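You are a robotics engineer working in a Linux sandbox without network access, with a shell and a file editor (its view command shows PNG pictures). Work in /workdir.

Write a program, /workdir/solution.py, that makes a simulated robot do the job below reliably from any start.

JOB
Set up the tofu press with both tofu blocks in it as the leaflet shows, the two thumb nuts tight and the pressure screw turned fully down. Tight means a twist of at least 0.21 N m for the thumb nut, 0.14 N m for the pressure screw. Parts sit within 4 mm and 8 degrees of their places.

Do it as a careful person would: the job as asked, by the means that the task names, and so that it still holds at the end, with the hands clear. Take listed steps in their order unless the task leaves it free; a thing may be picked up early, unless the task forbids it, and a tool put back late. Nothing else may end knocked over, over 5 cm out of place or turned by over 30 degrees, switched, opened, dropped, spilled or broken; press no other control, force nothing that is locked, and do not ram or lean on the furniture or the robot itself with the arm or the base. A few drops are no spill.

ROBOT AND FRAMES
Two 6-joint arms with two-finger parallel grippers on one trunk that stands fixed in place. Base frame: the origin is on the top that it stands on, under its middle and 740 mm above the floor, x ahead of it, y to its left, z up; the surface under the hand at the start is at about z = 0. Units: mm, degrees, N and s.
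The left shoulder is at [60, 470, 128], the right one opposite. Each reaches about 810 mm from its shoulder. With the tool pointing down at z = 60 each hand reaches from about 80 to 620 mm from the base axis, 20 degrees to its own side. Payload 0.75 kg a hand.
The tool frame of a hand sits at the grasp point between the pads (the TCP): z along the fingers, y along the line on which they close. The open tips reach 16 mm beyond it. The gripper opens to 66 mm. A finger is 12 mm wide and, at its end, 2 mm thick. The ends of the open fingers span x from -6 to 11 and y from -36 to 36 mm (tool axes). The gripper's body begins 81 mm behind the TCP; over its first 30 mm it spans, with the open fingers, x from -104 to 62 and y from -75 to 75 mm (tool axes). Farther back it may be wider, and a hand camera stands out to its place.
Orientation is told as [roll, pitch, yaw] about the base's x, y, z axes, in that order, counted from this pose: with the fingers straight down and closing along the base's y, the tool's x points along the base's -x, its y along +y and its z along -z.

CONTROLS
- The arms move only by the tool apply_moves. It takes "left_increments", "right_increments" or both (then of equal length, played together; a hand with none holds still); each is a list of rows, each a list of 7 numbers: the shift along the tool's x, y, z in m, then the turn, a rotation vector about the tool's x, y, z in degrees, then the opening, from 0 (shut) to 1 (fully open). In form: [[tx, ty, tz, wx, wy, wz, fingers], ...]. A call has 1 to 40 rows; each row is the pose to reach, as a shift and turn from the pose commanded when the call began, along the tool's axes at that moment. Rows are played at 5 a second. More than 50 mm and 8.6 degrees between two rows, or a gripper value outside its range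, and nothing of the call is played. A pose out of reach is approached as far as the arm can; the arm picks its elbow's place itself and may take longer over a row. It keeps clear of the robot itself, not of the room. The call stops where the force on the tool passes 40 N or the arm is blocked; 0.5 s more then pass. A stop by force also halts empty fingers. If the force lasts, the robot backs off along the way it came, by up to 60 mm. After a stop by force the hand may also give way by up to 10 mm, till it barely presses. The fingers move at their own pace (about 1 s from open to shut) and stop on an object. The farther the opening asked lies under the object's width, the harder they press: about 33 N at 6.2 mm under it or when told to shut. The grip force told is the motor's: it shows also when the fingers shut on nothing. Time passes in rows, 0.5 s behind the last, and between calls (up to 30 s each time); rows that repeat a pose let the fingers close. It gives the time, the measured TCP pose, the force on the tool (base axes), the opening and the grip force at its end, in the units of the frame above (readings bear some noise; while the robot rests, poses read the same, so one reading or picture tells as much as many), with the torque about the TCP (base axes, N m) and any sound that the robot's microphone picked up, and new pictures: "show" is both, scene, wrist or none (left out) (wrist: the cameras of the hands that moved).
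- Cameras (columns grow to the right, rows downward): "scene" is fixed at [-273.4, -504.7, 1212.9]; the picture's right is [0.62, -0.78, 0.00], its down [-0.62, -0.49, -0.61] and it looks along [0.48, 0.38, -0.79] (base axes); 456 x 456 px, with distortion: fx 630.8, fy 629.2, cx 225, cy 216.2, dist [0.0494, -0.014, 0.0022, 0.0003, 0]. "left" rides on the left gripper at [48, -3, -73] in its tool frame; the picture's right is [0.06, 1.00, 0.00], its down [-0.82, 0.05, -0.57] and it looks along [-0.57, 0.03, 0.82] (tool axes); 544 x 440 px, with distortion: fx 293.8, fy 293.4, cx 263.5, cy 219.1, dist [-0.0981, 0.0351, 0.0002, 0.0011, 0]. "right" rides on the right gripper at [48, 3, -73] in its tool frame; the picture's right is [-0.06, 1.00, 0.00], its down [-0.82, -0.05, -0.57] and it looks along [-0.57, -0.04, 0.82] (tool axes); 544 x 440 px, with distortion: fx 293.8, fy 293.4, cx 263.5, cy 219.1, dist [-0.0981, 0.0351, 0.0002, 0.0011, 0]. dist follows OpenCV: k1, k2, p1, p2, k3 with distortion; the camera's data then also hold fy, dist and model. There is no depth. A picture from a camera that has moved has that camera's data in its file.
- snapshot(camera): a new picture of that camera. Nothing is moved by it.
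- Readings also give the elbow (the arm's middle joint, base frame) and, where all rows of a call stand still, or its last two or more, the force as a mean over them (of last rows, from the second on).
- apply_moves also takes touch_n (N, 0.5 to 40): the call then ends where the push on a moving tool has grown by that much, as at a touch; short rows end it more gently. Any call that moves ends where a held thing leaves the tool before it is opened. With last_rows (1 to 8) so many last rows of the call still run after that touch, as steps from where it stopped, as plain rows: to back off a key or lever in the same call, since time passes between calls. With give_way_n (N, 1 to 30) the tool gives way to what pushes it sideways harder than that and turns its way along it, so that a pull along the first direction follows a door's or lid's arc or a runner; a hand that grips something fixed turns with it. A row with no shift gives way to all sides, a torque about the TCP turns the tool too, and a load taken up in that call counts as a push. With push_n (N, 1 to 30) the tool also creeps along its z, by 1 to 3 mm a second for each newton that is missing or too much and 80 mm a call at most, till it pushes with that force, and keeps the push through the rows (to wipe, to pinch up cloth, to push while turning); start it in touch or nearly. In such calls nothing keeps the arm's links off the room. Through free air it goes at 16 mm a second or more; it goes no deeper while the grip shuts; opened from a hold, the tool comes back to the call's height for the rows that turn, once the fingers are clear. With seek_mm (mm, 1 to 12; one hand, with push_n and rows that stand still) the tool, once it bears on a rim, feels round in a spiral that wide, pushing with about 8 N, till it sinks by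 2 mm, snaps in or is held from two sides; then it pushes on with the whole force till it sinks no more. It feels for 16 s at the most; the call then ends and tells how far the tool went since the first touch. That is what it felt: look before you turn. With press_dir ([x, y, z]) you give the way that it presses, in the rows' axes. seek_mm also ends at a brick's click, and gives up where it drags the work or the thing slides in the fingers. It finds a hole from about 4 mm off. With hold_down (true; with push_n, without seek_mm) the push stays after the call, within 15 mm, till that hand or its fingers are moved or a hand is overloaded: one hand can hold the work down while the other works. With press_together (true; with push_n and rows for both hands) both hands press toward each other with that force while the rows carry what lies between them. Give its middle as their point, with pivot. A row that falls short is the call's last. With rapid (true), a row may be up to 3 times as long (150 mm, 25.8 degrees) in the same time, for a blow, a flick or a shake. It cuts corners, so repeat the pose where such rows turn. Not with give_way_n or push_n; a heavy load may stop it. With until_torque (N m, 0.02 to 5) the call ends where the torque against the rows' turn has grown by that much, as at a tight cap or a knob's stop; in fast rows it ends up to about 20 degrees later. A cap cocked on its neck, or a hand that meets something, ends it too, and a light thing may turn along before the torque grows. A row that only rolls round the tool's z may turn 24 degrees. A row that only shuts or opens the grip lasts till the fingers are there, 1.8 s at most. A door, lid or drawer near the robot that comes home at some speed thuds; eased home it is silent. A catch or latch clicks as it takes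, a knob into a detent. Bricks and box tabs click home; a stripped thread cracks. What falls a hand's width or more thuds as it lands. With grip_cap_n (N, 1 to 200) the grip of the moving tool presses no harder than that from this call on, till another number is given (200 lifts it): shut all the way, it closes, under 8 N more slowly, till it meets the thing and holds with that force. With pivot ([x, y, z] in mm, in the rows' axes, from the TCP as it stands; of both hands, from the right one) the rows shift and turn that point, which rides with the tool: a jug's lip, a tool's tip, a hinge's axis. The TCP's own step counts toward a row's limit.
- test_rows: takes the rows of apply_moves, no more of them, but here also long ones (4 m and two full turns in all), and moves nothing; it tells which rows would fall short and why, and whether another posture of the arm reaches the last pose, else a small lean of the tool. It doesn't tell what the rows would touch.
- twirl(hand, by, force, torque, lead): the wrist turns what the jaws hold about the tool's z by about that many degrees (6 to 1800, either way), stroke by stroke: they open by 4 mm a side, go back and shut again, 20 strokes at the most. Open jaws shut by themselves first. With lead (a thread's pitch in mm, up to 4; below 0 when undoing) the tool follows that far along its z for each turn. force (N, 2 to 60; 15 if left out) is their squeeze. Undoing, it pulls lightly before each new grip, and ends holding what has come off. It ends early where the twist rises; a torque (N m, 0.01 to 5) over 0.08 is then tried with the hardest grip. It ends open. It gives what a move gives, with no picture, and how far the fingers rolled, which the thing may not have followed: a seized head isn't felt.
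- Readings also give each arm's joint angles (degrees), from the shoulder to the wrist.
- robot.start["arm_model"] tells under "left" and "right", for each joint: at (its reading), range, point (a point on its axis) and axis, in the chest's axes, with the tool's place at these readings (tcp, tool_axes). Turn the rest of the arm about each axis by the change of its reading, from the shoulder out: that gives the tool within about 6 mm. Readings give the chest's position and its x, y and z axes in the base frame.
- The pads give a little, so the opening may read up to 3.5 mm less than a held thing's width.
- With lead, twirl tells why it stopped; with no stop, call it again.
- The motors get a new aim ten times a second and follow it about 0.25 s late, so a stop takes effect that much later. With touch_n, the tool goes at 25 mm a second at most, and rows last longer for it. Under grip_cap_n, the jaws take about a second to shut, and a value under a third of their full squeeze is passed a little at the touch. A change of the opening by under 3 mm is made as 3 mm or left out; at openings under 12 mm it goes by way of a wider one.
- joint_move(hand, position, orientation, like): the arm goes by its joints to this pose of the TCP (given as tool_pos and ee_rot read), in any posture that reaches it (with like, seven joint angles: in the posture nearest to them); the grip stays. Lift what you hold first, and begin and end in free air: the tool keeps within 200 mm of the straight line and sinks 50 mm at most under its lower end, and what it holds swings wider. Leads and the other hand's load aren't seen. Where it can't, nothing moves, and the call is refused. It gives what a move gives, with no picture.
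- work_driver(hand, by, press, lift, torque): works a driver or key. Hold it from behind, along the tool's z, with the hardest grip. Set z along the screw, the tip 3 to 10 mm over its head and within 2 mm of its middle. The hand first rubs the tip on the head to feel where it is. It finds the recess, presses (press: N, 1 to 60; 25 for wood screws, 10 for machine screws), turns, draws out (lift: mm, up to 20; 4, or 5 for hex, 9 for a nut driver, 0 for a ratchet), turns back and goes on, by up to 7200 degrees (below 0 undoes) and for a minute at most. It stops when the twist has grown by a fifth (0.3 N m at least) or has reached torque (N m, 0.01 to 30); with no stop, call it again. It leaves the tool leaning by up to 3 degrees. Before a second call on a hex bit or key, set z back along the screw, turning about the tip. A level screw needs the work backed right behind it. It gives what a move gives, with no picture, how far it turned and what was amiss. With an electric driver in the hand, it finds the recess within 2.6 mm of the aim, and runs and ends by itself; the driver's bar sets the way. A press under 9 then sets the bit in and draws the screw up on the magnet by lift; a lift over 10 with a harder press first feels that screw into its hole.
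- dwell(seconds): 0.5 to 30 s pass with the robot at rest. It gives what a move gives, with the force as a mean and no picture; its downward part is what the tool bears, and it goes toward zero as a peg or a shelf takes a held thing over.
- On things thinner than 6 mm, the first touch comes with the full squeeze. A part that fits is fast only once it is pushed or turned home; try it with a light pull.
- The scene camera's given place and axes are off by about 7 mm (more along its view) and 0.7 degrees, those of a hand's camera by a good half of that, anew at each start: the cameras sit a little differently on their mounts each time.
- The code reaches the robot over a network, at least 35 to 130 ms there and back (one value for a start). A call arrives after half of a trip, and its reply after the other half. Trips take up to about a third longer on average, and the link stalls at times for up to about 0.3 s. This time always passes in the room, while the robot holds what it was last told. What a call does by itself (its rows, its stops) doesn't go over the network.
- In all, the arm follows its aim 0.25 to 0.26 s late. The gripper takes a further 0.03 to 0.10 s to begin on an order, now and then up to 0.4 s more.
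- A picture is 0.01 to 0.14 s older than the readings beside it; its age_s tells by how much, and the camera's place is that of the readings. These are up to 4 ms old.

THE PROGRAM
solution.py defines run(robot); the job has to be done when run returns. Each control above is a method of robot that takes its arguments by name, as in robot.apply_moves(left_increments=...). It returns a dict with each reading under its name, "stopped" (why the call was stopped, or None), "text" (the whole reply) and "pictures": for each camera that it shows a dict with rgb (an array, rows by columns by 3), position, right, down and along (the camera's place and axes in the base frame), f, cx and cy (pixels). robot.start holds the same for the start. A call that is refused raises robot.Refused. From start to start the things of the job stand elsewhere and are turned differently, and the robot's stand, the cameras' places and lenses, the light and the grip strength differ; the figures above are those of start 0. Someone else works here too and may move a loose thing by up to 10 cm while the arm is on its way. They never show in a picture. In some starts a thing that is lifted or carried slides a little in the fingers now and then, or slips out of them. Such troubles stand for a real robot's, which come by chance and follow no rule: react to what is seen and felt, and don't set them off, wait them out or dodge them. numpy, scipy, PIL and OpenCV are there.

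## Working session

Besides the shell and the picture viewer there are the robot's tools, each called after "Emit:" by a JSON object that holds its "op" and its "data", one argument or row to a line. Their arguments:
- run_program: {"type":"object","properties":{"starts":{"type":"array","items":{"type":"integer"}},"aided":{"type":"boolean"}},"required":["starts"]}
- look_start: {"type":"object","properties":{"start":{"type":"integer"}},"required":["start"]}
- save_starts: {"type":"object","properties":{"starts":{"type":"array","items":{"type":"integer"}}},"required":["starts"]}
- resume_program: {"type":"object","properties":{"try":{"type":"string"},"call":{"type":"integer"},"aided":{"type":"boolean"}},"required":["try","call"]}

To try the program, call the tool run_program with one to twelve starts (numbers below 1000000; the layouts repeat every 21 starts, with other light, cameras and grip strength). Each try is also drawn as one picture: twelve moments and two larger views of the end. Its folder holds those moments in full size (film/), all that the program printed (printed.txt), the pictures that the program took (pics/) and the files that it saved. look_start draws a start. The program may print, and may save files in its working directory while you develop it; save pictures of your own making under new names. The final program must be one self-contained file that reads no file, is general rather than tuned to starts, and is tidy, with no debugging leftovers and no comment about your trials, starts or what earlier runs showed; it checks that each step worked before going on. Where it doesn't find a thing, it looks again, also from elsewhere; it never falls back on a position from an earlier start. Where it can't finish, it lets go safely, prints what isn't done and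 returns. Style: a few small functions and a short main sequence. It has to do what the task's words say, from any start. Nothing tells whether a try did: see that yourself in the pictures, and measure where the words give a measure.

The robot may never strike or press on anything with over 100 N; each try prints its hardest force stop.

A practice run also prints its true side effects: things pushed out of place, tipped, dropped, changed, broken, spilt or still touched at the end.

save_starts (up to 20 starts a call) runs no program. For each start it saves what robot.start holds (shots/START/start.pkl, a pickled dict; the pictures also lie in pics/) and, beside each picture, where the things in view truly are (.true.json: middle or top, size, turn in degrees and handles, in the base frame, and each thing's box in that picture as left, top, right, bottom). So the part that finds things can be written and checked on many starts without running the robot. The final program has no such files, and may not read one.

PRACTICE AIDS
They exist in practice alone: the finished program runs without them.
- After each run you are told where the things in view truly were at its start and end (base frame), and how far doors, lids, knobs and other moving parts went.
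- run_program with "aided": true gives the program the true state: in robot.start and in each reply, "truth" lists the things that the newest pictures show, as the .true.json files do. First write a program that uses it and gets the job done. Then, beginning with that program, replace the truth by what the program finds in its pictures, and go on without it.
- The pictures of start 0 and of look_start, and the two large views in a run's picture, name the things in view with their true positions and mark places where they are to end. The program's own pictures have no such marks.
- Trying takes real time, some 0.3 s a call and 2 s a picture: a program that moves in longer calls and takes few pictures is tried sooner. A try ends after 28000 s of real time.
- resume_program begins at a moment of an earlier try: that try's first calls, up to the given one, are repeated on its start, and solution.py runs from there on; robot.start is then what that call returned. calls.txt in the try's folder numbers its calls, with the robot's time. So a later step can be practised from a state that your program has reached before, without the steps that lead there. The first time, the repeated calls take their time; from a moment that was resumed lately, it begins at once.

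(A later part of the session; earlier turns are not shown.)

```bash
cd /workdir; cat src/d_skills.py src/e_job.py
```

```text
# ---------------------------------------------------------------- getting about and looking

def hand_points(opening):
    """Points on the fingers and on the hand's body, in the tool frame."""
    sections = np.array([[-2.4, 7.4, 2.5, TIP], [-14, 14, 16, -15], [-22, 18, 28, -50]])
    cuts = np.concatenate([np.linspace(a, b, 6) for a, b in zip(sections, sections[1:])])
    fingers = [[x, side * (opening / 2 + y), z] for *xs, thick, z in cuts
               for x in (*xs, np.mean(xs)) for y in (0, thick) for side in (1, -1)]
    body = [*product(np.linspace(-104, 62, 12), (-22, 0, 22), (-81, -115)),
            *product((-30, 0, 30), np.linspace(-75, 75, 11), (-81, -115)),
            *product((-40, 40), (-40, 40), (-150, -200, -250))]
    return np.array(fingers + body)


def clearance(arm, tool, opening, skip=()):
    """Room between the hand at this pose, with what it holds, and all that is known."""
    points = apply(tool, hand_points(opening))
    room = [np.hypot(points[:, 0], points[:, 1]).min() - 20, points[-150:, 2].min() - 15, points[:, 2].min() - 8]
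    if arm.held:
        points = np.r_[points, apply(tool @ arm.held.local(), arm.held.shape.points)]
    for part in arm.belief.parts:
        if part.anchor is not None and part is not arm.held and part not in skip:
            room.append(part.shape.distance(apply(inv(part.pose()), points)))
    return min(room)


def raised(pose, height):
    return twist(z=max(height - pose[2, 3], 0)) @ pose


def travel(arm, goal, lowest=110.):
    """Goes to goal, passing over whatever stands in between."""
    start, step = arm.pose(), 25. if arm.held else 45.
    if norm((goal - start)[:2, 3]) < 30 and norm(between(start, goal)[3:]) < 20:
        return arm.move(goal, step=step)
    for height in np.arange(lowest, 280, 20):
        up, over = raised(start, height), raised(goal, height)
        path = arm.line(arm.aim(up), arm.aim(over), 45)
        if all(clearance(arm, arm.chain(joints)[-1], arm.opening) > 16 for joints in path[1:-1]):
            break
    arm.move(up, over, goal, step=step)


def viewpoint(arm, spot, height, roll=0.):
    """A pose from which the camera sees the spot, leaning no more than the reach demands."""
    way = heading(np.subtract(spot, arm.shoulder[:2]))
    for lean in range(0, 61, 6):
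        pose = (twist(*spot, rz=way) @ twist(ry=-lean) @ twist(z=height, rz=roll)
                @ DOWN @ twist(x=.17 * height))
        if arm.reaches(pose, 560):
            break
    return pose


def see(arm, *parts):
    """Takes a picture; tells for each part if it is about where it was thought to be."""
    view = arm.look()
    return [part.anchor is not None and observe(arm, view, part) for part in parts]


def spot(arm, view, part, middle, least):
    """Searches a picture for a part whose place isn't known."""
    def allowed(grid):
        free = norm(grid, axis=1) > 70
        for other in arm.belief.parts:
            if other.anchor is not None and other is not arm.held:
                free &= norm(grid - other.pose()[:2, 3], axis=1) > 20
        return free

    rating, pose = search(arm, view, part.shape, np.array(middle), 260, allowed)
    if rating > least:
        part.put(pose)
        if not observe(arm, view, part):
            part.anchor = None


def survey(arm, parts, places):
    """Looks from one place after another until all parts are found."""
    for least, roll, height in ((.72, 0, 260), (.68, 60, 200), (.62, -60, 230)):
        for middle in places:
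            if all(part.anchor is not None for part in parts):
                return
            travel(arm, viewpoint(arm, middle, height, roll), 200)
            view = arm.look()
            for part in sorted(parts, key=lambda part: part.anchor is None):
                if part.anchor is None:
                    spot(arm, view, part, middle, least)
                else:
                    observe(arm, view, part)


def locate(arm, parts, places):
    survey(arm, parts, places)
    if parts[0].anchor is None:
        raise Failed(f'the {parts[0].name} is nowhere to be seen')


def park(arm):
    travel(arm, twist(260, .9 * arm.shoulder[1], 260) @ DOWN, 200)


# ---------------------------------------------------------------- taking and placing

def from_above(depth, x=0., sides=(0,), turns=(0, 180)):
    """Grasps with the fingertips at this height of the part."""
    return [twist(rz=turn) @ twist(x, side, depth + TIP) @ DOWN for turn in turns for side in sides]


ROUND = range(0, 360, 15)
Grip = namedtuple('Grip', 'grasps width opening')
GRIPS = {
    PAN: Grip(from_above(10.5, -25, (40.5, -40.5)), 2, 18),
    MOLD: Grip(from_above(48, 0, (32.75, -32.75)), 4.5, 20),
    TOFU: Grip(from_above(29, 1), 48, 66),
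    PLATE: Grip(from_above(16, 2, turns=(90, 270)), 25.5, 40),
    BAR: Grip(from_above(7), 32, 45),
    WASHER: Grip(from_above(-1.5, 2, turns=(-12, 0, 12, 168, 180, 192)), 24, 36),
    NUT: Grip(from_above(5, 2, turns=range(15, 360, 30)), 28, 44),
    SCREW: Grip(from_above(-6, 2, turns=ROUND), 38, 54)}
ASLANT = [twist(rz=turn) @ twist(ry=-slant) @ DOWN @ twist(-2, 0, 7.5 - TIP)
          for slant in (55, 65, 75) for turn in range(0, 360, 9)]


def best_of(arm, options, tool_of, opening, skip, penalty):
    """The option whose tool pose has room around it and needs little rolling of the wrist."""
    def merit(option):
        tool = tool_of(option)
        joints, outreach = arm.aim(tool), apply(tool, hand_points(opening))[:, 0].max()
        return (min(clearance(arm, tool, opening, skip), 8) - abs(joints[5]) / 90 - abs(joints[3]) / 90
                - max(35 - joints[4], 0) / 8 - max(outreach - 520, 0) / 30 - penalty(tool))

    options = [option for option in options if arm.reaches(tool_of(option), 600)]
    for option in sorted(options, key=merit, reverse=True):
        if arm.allows(tool_of(option) @ twist(z=4)):
            return option
    raise Failed(f'the {arm.side} arm has no way to reach there')


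def grips(arm, part):
    return abs(arm.opening - GRIPS[part.shape].width + .5) < {TOFU: 8, PAN: 1.2}.get(part.shape, 3)


def pinch(arm, part, force=200):
    """Shuts the fingers on the part; tofu is met slowly and only just held."""
    for opening in (57, 53, 49, 45) if part.shape is TOFU else (0, 0):
        arm.fingers(opening, grip_cap_n=6 if part.shape is TOFU else force)
    if not grips(arm, part):
        raise Failed(f'the fingers shut to {arm.opening:.0f} mm on the {part.name}')


def take(arm, part, grasps=None, penalty=lambda tool: 0, lift=40):
    usual, _, opening = GRIPS[part.shape]
    grasp = best_of(arm, grasps or usual, lambda grasp: part.pose() @ grasp, opening, [part], penalty)
    others = [other for other in arm.belief.parts if other is not part and other.anchor is not None
              and norm((other.pose() - part.pose())[:2, 3]) < 110]
    for back, arm.grip in ((62, FULL), (26, opening + 6)):
        travel(arm, part.pose() @ grasp @ twist(z=-back))
        if not see(arm, part, *others)[0]:
            part.anchor = None
            raise Failed(f'the {part.name} is no longer there')
    goal, arm.grip = part.pose() @ grasp, opening
    if not arm.glide(goal, way=goal[:3, 2]) and norm(between(arm.pose(), goal)[:3]) > 5:
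        raise Failed(f'the fingers could not get round the {part.name}')
    pinch(arm, part)
    x, _, z, _, pitch, _ = between(arm.pose(), goal)
    part.put(twist(x, 0, z, ry=pitch) @ inv(grasp), (.4, .2, .3, *[1.8 if part.shape in (PAN, MOLD, TOFU) else .6] * 3), arm)
    arm.held = part
    if lift:
        arm.move(twist(z=lift) @ arm.pose(), step=15)
    check_held(arm)


def check_held(arm, *others):
    if not see(arm, *others, arm.held)[-1]:
        raise Failed(f'the {arm.held.name} is not seen in the fingers')


def release(arm):
    part, arm.held = arm.held, None
    part.put(part.pose())
    arm.fingers(max(GRIPS[part.shape].width + 10, 16))
    arm.fingers(arm.grip)


# The seat is a pose on the last of the marks; entry is the height over it at which the rim is met.
Place = namedtuple('Place', 'marks seat entry')


def seated(place):
    return place.marks[-1].pose() @ place.seat


def over(arm, place, height):
    """The tool pose that holds the part at this height over its seat."""
    return twist(z=height) @ seated(place) @ inv(arm.held.local())


def best_way_round(arm, place):
    """Turns the seat so that the hand has room and its camera faces the marks."""
    def penalty(tool):
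        blind = max(apply(inv(tool), place.marks[0].pose()[:3, 3])[0], 0) / 15
        wound = max(arm.aim(tool)[5] + 20, 0) / 10 * (arm.held.shape in (NUT, SCREW))
        return blind + wound if tool[2, 2] < -.9 else 0

    turns = ROUND if arm.held.shape in (WASHER, NUT, SCREW) else (0, 180)
    places = [place._replace(seat=place.seat @ twist(rz=turn)) for turn in turns]
    return best_of(arm, places, lambda one: over(arm, one, one.entry + 10), arm.opening, [], penalty)


def lower(arm, place, height):
    """Lowers the held part toward this height over its seat and tells how high it then is."""
    foot = apply(arm.held.local(), UP * arm.held.shape.points[:, 2].min())
    arm.glide(over(arm, place, height), foot)
    print('lowered', height, (arm.held.pose() - seated(place))[:3, 3], between(arm.held.pose(), seated(place))[3:])
    return (arm.held.pose() - seated(place))[2, 3]


def line_up(arm, place):
    """Brings the held part just over the rim, looking twice on the way."""
    place.marks[0].loosen(.2)
    aslant = over(arm, place, 0)[2, 2] > -.9
    travel(arm, over(arm, place, place.entry + 38) @ twist(z=-15 * aslant, ry=28 * aslant))
    check_held(arm, *place.marks)
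    arm.move(over(arm, place, place.entry + 22))
    lower(arm, place, place.entry + 6)
    check_held(arm, *place.marks)


def insert(arm, place, drop=0.):
    """Lowers the held part past the rim and lets it go at this height over its seat."""
    place = best_way_round(arm, place)
    for _ in range(5):
        line_up(arm, place)
        if lower(arm, place, place.entry - 6) < place.entry - 2.5:
            lower(arm, place, drop)
            release(arm)
            arm.move(arm.pose() @ twist(z=-45), step=20, free=False)
            return place
        arm.move(twist(z=20) @ arm.pose(), free=False)
    raise Failed(f'the {arm.held.name} does not go in')


def offset(arm, part, place):
    """Looks how far the part is off its seat."""
    place.marks[0].loosen(.2)
    part.put(place.seat, (1.5, 1.5, .7, .3, .3, 1.5), place.marks[-1], (3, 3, 3, 3, 3, 3))
    arm.fingers(FULL)
    for back in (0, 50):
        if back:
            arm.move(arm.pose() @ twist(z=-back))
        if see(arm, *place.marks, part)[-1]:
            print(part.name, 'off', between(seated(place), part.pose()))
            return between(seated(place), part.pose())
    part.anchor = None
    raise Failed(f'the {part.name} is not in its place')


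def confirm(arm, part, place, within=3.):
    off = offset(arm, part, place)
    if norm(off[:2]) > within or abs(off[2]) > 3.5 or norm(off[3:5]) > 3:
        raise Failed(f'the {part.name} does not sit right')
    part.slack = np.array([1, 1, .1, .1, .1, 1]) * (1.5 if part.shape in (MOLD, TOFU, PLATE) else .3)


# ---------------------------------------------------------------- threads

STROKE = 160


def start_thread(arm, place):
    """Sets the held nut or screw on, turns it back and forth, and tries it with a light pull."""
    place = best_way_round(arm, place)
    for _ in range(5):
        line_up(arm, place)
        lower(arm, place, place.entry - 7)
        arm.roll(STROKE, until_torque=.15)
        before = arm.pose()
        arm.move(twist(z=7) @ before, free=False)
        risen = (arm.pose() - before)[2, 3]
        print('pull', risen, (arm.held.pose() - seated(place))[:3, 3])
        if risen < 3:
            arm.move(before, free=False)
            release(arm)
            return
        arm.move(twist(z=20) @ arm.pose())
    raise Failed(f'the thread of the {arm.held.name} does not take')


def regrip(arm, part, place, force):
    """Takes the nut or screw anew with the wrist wound back; tells its height over the seat."""
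    grasp, height = GRIPS[part.shape].grasps[0], (part.pose() - seated(place))[2, 3]
    arm.grip = GRIPS[part.shape].opening + 4
    upright = seated(place) @ twist(z=height + 18) @ grasp
    arm.move(upright @ twist(rz=heading((inv(upright) @ arm.pose())[:, 0])), free=False)
    arm.roll(-STROKE)
    place.marks[0].loosen(.3)
    part.put(twist(z=height) @ place.seat, (.4, .4, 2, .3, .3, 15), place.marks[-1], (1, 1, 4, 1, 1, 1))
    if not see(arm, *place.marks, part)[-1]:
        raise Failed(f'the {part.name} is not seen on its thread')
    axis = twist(*part.pose()[:3, 3] + UP * grasp[2, 3]) @ DOWN
    goal = axis @ twist(rz=heading((inv(axis) @ arm.pose())[:, 0]))
    arm.glide(goal)
    pinch(arm, part, force)
    print('regrip', (part.pose() - seated(place))[:3, 3], between(arm.pose(), goal))
    return (part.pose() - seated(place))[2, 3]


def bears(arm, torque):
    """Turns on in small steps with the hardest grip; true once the twist reaches torque."""
    arm.fingers(0, grip_cap_n=200)
    for _ in range(int(min(STROKE + 6 - arm.command[5], 60) / 3)):
        moment = arm.roll(arm.command[5] + 3)[arm.side + '_moment'][2]
        print('moment', moment)
        if moment > torque + .2:
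            arm.roll(arm.joints[5])
            return True
    return False


def tighten(arm, part, place, torque):
    """Turns a nut or screw down, stroke by stroke, until it is on its seat and bears this torque."""
    for _ in range(16):
        regrip(arm, part, place, 16)
        tight = arm.roll(STROKE - 10, until_torque=.12)['stopped'] and bears(arm, torque)
        arm.fingers(GRIPS[part.shape].opening + 4)
        if tight:
            arm.move(twist(z=40) @ arm.pose(), step=20, free=False)
            return confirm(arm, part, place)
    raise Failed(f'the {part.name} does not get tight')

# ---------------------------------------------------------------- the job

MIDDLE = ((300, 30), (230, -20), (380, 60))
TRAYS = {'left': ((350, 320), (430, 300), (260, 320), (350, 200), (350, 430)),
         'right': ((350, -270), (450, -250), (230, -230), (400, -370), (420, -140), (150, -200))}
POST_GOALS = np.array([[148., -10], [332., -12]])


class Bench:
    def __init__(self, robot):
        belief = Belief()
        self.left, self.right = Arm(robot, 'left', belief), Arm(robot, 'right', belief)
        self.base, self.pan, self.mold, self.plate, self.bar, self.screw, self.holder = (
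            Part(belief, *kind) for kind in (
                ('base', BASE), ('drip pan', PAN), ('mold', MOLD), ('pressing plate', PLATE),
                ('cross bar', BAR), ('pressure screw', SCREW), ('screw holder', HOLDER)))
        self.tofus, self.washers, self.nuts = (
            [Part(belief, *kind), Part(belief, *kind)] for kind in (
                ('tofu block', TOFU), ('washer', WASHER), ('thumb nut', NUT)))
        self.stock = {self.left: [self.pan, self.mold, *self.tofus],
                      self.right: [self.plate, self.bar, *self.washers, *self.nuts, self.screw, self.holder]}


def study_base(arm, base, rolls):
    """Looks at the base from several sides, which also teaches the arm's errors."""
    arm.grip = FULL
    locate(arm, [base], MIDDLE)
    for roll in rolls:
        travel(arm, viewpoint(arm, base.pose()[:2, 3], 215, roll), 200)
        if not see(arm, base)[0]:
            base.anchor = None
            locate(arm, [base], MIDDLE)


def posts_of(base):
    posts = apply(base.pose(), np.array([[-POST, 0, 0], [POST, 0, 0]]))[:, :2]
    return min(posts, posts[::-1], key=lambda pair: norm(pair - POST_GOALS, axis=1).sum())


def drag_post(arm, base, which):
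    post = posts_of(base)[which]
    way = heading((post + POST_GOALS[which]) / 2 - arm.shoulder[:2])
    lean = twist(z=84, rz=way) @ twist(ry=-22) @ DOWN @ twist(-2, 0, -8)
    travel(arm, twist(*post, 95) @ lean, 200)
    if not see(arm, base)[0]:
        return
    post, before = posts_of(base)[which], base.pose()
    arm.grip = 40
    arm.move(twist(*post, 75) @ lean)
    arm.move(twist(*post, 14) @ lean, step=20)
    arm.glide(twist(*post) @ lean)
    arm.fingers(0, grip_cap_n=200)
    arm.fingers(0)
    if arm.opening > 9:
        goal, extra = twist(*POST_GOALS[which]) @ lean, np.zeros(6)
        for _ in range(6):
            arm.move(goal, step=12, free=False, extra=extra)
            print('drag', (arm.pose() - goal)[:3, 3], arm.last['left_ft_force'])
            if norm((arm.pose() - goal)[:2, 3]) < 3:
                break
            extra += .55 * (arm.aim(goal) - arm.joints)
        arm.move(arm.pose(), free=False)
    arm.fingers(40)
    arm.fingers(FULL)
    moved = (arm.pose() @ inv(lean))[:2, 3]
    arm.move(twist(z=100) @ arm.pose())
    base.anchor = None
    travel(arm, viewpoint(arm, (before[:2, 3] + (moved - post) / 2), 240), 200)
    locate(arm, [base], [before[:2, 3] + (moved - post) / 2, *MIDDLE])


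def draw_base_near(bench):
    arm, base = bench.left, bench.base
    park(bench.right)
    study_base(arm, base, (70, -50))
    which = 0
    for _ in range(10):
        misses = norm(posts_of(base) - POST_GOALS, axis=1)
        print('posts', posts_of(base).ravel())
        if misses.max() < 9:
            return
        which = which if misses[which] > 6 else 1 - which
        drag_post(arm, base, which)
        which = 1 - which
    raise Failed('the base could not be drawn within reach')


def fetch(bench, arm, part, *how):
    if arm.held is part:
        return
    if part.anchor is None:
        locate(arm, [part] + bench.stock[arm], TRAYS[arm.side] + MIDDLE)
    take(arm, part, *how)


def stack(bench, arm, part, place, drop=0.):
    fetch(bench, arm, part)
    confirm(arm, part, insert(arm, place, drop))


def change_hands(bench):
    park(bench.left)
    study_base(bench.right, bench.base, (0, 80, -60))


def stand_screw(bench):
    arm, place = bench.right, Place([bench.holder], twist(z=53.5), 21.5)
    fetch(bench, arm, bench.screw, ASLANT, lambda tool: 8 * abs(tool[2, 1]) - 8 * tool[2, 2])
    confirm(arm, bench.screw, insert(arm, place, 1))


def fasten(bench, part, place, torque):
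    arm = bench.right
    if part.anchor is None or part is arm.held or norm((part.pose() - seated(place))[:2, 3]) > 5:
        fetch(bench, arm, part)
        start_thread(arm, place)
    tighten(arm, part, place, torque)


def steps(b):
    left, right, on_base, in_mold, on_bar = b.left, b.right, [b.base], [b.base, b.mold], [b.base, b.bar]
    return [
        ('base', lambda: draw_base_near(b)),
        ('drip pan', lambda: stack(b, left, b.pan, Place(on_base, twist(z=BED), 9))),
        ('mold', lambda: stack(b, left, b.mold, Place(on_base, twist(z=BED + PAN_FLOOR), 15))),
        ('first tofu block', lambda: stack(b, left, b.tofus[0], Place(in_mold, twist(26, 0, MOLD_FLOOR), 54), 8)),
        ('second tofu block', lambda: stack(b, left, b.tofus[1], Place(in_mold, twist(-26, 0, MOLD_FLOOR), 54), 8)),
        ('hands', lambda: change_hands(b)),
        ('pressing plate', lambda: stack(b, right, b.plate, Place(in_mold, twist(z=MOLD_FLOOR + 40), 14))),
        ('cross bar', lambda: stack(b, right, b.bar, Place(on_base, twist(z=SHOULDER), 28.5))),
        ('first washer', lambda: stack(b, right, b.washers[0], Place(on_bar, twist(POST, 0, 16), 12.5), 4)),
        ('second washer', lambda: stack(b, right, b.washers[1], Place(on_bar, twist(-POST, 0, 16), 12.5), 4)),
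        ('first nut', lambda: fasten(b, b.nuts[0], Place(on_bar, twist(POST, 0, 20), 8.5), .21)),
        ('second nut', lambda: fasten(b, b.nuts[1], Place(on_bar, twist(-POST, 0, 20), 8.5), .21)),
        ('stand screw', lambda: stand_screw(b)),
        ('screw', lambda: fasten(b, b.screw, Place(on_bar, twist(z=16 + 14.5), 34.5), .14)),
    ]


def recover(arm):
    """Gets the hand clear, keeping a part only if it is still seen in the fingers."""
    if arm.held is None:
        arm.fingers(min(arm.opening + 12, FULL))
    if arm.pose()[2, 3] < 200:
        arm.move(twist(z=50) @ arm.pose(), step=15)
    if arm.held and not (grips(arm, arm.held) and see(arm, arm.held)[0]):
        part = arm.held
        release(arm)
        part.anchor = None


def manage(bench, name, step):
    for _ in range(4):
        try:
            step()
            return True
        except Failed as why:
            print(f'{name}: {why}')
            for arm in (bench.left, bench.right):
                recover(arm)
    return False


def run(robot):
    bench = Bench(robot)
    for name, step in steps(bench):
        if not manage(bench, name, step):
            break
```

```bash
cd /workdir; cat dev/hooks.py dev/build.sh dev/e9.py dev/ed.py dev/show.sh dev/tr.py; ls runs/031_start1 | head -80
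```

```text
# ================= development hooks
import pickle, traceback, time, os
np.set_printoptions(precision=1,suppress=True,linewidth=200)
exec(open('/workdir/dev/viz.py').read())
class Proxy:
    def __init__(s,r): s.r=r; s.n=0; s.start=r.start; s.Refused=r.Refused; s.truth=[]; s.out=open('trace.txt','w')
    def __getattr__(s,k):
        f=getattr(s.r,k)
        def g(**kw):
            s.n+=1; rep=f(**kw); s.truth=rep.get('truth') or s.truth
            if k=='snapshot': s.pic=rep['pictures'][kw['camera']]
            elif k=='test_rows': T('test',rep['text'][:90])
            else:
                h=kw.get('hand') or ('left' if 'left_increments' in kw else 'right')
                extra=[l for l in rep['text'].split('\n') if not l.startswith(('t:','stops so','left_','right_','chest','left joints','right joints'))]
                T(k[:5],h[0],np.array(rep[h+'_tool_pos']),'F',np.array(rep[h+'_ft_force']),'M',rep[h+'_moment'][2],'op',rep[h+'_opening'],rep[h+'_grasp_force'],{a:b for a,b in kw.items() if 'incr' not in a and a!='hand'} or '',*extra)
            return rep
        return g
PX=None
def T(*a): _print(PX.n,*a,file=PX.out,flush=True)
_print=print
def print(*a):
    T('>>',*a)
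    if LOUD: _print(PX.n,*a)
_read=Arm.read
def read(s,rep): s.last={k:v for k,v in rep.items() if k.startswith(s.side)}; _read(s,rep)
Arm.read=read
_observe=observe; SEEN=[]
def observe(arm,view,part):
    part.quality=(); b4=part.local(); ok=_observe(arm,view,part)
    T('   obs',part.name,ok,*['%.2f'%q for q in part.quality],'shift',between(b4,part.local()),'at',part.pose()[:3,3]); return ok
_search=search
def search(arm,view,shape,*a):
    r=_search(arm,view,shape,*a); T('   search',[k for k,v in globals().items() if v is shape][0],round(r[0],2),r[1][:3,3]); return r
_look=Arm.look; LAST=[]
def flush():
    while LAST:
        arm,view,n,pic,truth=LAST.pop(); pickle.dump(dict(n=n,pic=pic,truth=truth,side=arm.side,cam=arm.camera(),tcp=arm.pose(),mount=arm.mount,opening=arm.opening,parts=[(p.name,p.pose(),isinstance(p.carrier,Arm)) for p in arm.belief.parts if p.anchor is not None]),open('l%04d.pkl'%n,'wb')); cv2.imwrite('v%04d.jpg'%n,draw(arm,view,arm.belief.parts,1.5),[1,85])
def look(s):
    flush(); v=_look(s); T('   bias',s.belief.mean[s.bias],s.belief.mean[s.sag][3:5]); LAST.append((s,v,PX.n,PX.pic,PX.truth)); return v
Arm.look=look
Arm.trace=staticmethod(lambda left,m,r,lag:T('      glide %.1f'%left,m,r,'lag %.1f'%lag))
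_play=Arm.play
def play(s,*a,**k): flush(); return _play(s,*a,**k)
Arm.play=play
NAMES='BASE PAN MOLD TOFU PLATE BAR WASHER NUT SCREW HOLDER'.split()
def save(b,k):
    st={'n':PX.n,'k':k,'mean':b.left.belief.mean,'spread':b.left.belief.spread,
        'arms':[{a:v for a,v in vars(x).items() if a not in('robot','belief','held')} for x in(b.left,b.right)],
        'parts':[{a:((getattr(v,'side',None) or b.left.belief.parts.index(v)+1) if a=='carrier' and v else v) for a,v in vars(p).items() if a not in('belief','shape')} for p in b.left.belief.parts]}
    pickle.dump(st,open('ck%d.pkl'%k,'wb'))
def load(path):
    st=pickle.load(open(path,'rb')); PX.start=pickle.load(open('/workdir/shots/0/start.pkl','rb')); b=Bench(PX); B=b.left.belief
    B.mean,B.spread=st['mean'],st['spread']
    if 'sag' not in st['arms'][0]:
        for d,x in zip(st['arms'],(b.left,b.right)): d['sag']=B.add([.01,.01,.01,1,1,.01]); d['index']=np.r_[d['index'],d['sag']]; d['load']=x.torques(d['joints'])
    for x,d in zip((b.left,b.right),st['arms']): vars(x).update(d)
    for p,d in zip(B.parts,st['parts']):
        vars(p).update(d)
        if isinstance(p.carrier,str): p.carrier=getattr(b,p.carrier); p.carrier.held=p
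        elif p.carrier: p.carrier=B.parts[p.carrier-1]
    PX.n=st['n']; return b,st['k']
def run(robot):
    global PX; PX=Proxy(robot)
    b,k0=load(RESUME) if RESUME else (Bench(PX),0)
    try:
        for k,(name,step) in list(enumerate(steps(b)))[k0:STOP]:
            save(b,k); print('== step',k,name)
            if not manage(b,name,step): break
        save(b,STOP); print('== end')
        if 'after' in globals(): after(b)
    except Exception: _print(PX.n,traceback.format_exc()[-700:])
    flush()
#!/bin/bash
# usage: build.sh [stop] [resume.pkl] [extra.py]
cd /workdir; cat src/[a-e]_*.py > solution.py
echo "STOP=${1:-99}; RESUME='${2:+/workdir/$2}'; LOUD=${LOUD:-1}" >> solution.py
cat dev/hooks.py $3 >> solution.py
[ -n "$2" ] && python3 -c "import pickle;print('resume at call',pickle.load(open('$2','rb'))['n'])"
python3 -m py_compile solution.py
def zs(name):
    t=[t for t in PX.truth if name in t['name']]; return [(u['centre'],u['yaw'],u['tilt']) for u in t]
_see=see
def see(arm,*p):
    r=_see(arm,*p); print('   truth',str([zs('screw'),zs('nut'),zs('plate'),zs('base')]).replace('.0','')); return r
def after(b):
    arm=b.right; S=steps(b)
    b.screw.put(b.holder.pose()@twist(z=53.5),(1,1,1,1,1,1))
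    b.bar.put(twist(z=SHOULDER),(.5,.5,.3,.1,.1,.3),b.base,(.3,.3,.1,.1,.1,.3))
    for k in (11,13):
        save(b,40+k); print('== step',k); S[k][1]()
A='/workdir/src/a_geometry.py';B='/workdir/src/b_vision.py';C='/workdir/src/c_arm.py';D='/workdir/src/d_skills.py';J='/workdir/src/e_job.py';H='/workdir/dev/hooks.py'
def sub(f,a,b,n=1):
    s=open(f).read(); assert s.count(a)>=1,(f,a); open(f,'w').write(s.replace(a,b) if n==0 else s.replace(a,b,n))
def cut(f,a,b,new):
    s=open(f).read(); i=s.index(a); j=s.index(b,i) if b else len(s); open(f,'w').write(s[:i]+new+s[j:])
#!/bin/bash
# show.sh run cols scale n1 n2 ...
r=$1; c=$2; s=$3; shift 3; f=""; for n in "$@"; do f="$f runs/$r/$(printf 'v%04d.jpg' $n)"; done
python3 dev/mont.py dev/m1.png $c $s n $f
import pickle,sys,glob
run=sys.argv[1]
for n in sys.argv[2:]:
    o=pickle.load(open('/workdir/runs/%s/l%04d.pkl'%(run,int(n)),'rb'))
    print(n,'; '.join('%s %s y%d t%d'%(t['name'][-9:],[int(c) for c in t['centre']],t['yaw'],t['tilt']) for t in o['truth'] if 'yaw' in t and not any(w in t['name'] for w in('tray','leaflet'))))
calls.txt
ck10.pkl
ck51.pkl
film
film.png
l0540.pkl
l0542.pkl
l0544.pkl
l0546.pkl
l0548.pkl
l0550.pkl
l0552.pkl
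l0554.pkl
l0556.pkl
l0558.pkl
l0560.pkl
l0562.pkl
l0564.pkl
l0566.pkl
l0568.pkl
l0570.pkl
l0572.pkl
l0574.pkl
l0576.pkl
l0578.pkl
l0580.pkl
l0582.pkl
l0584.pkl
l0586.pkl
l0588.pkl
l0590.pkl
l0592.pkl
l0595.pkl
l0597.pkl
l0607.pkl
l0610.pkl
l0618.pkl
pics
printed.txt
solution.py
trace.txt
v0540.jpg
v0542.jpg
v0544.jpg
v0546.jpg
v0548.jpg
v0550.jpg
v0552.jpg
v0554.jpg
v0556.jpg
v0558.jpg
v0560.jpg
v0562.jpg
v0564.jpg
v0566.jpg
v0568.jpg
v0570.jpg
v0572.jpg
v0574.jpg
v0576.jpg
v0578.jpg
v0580.jpg
v0582.jpg
v0584.jpg
v0586.jpg
v0588.jpg
v0590.jpg
v0592.jpg
v0595.jpg
v0597.jpg
v0607.jpg
v0610.jpg
v0618.jpg
```

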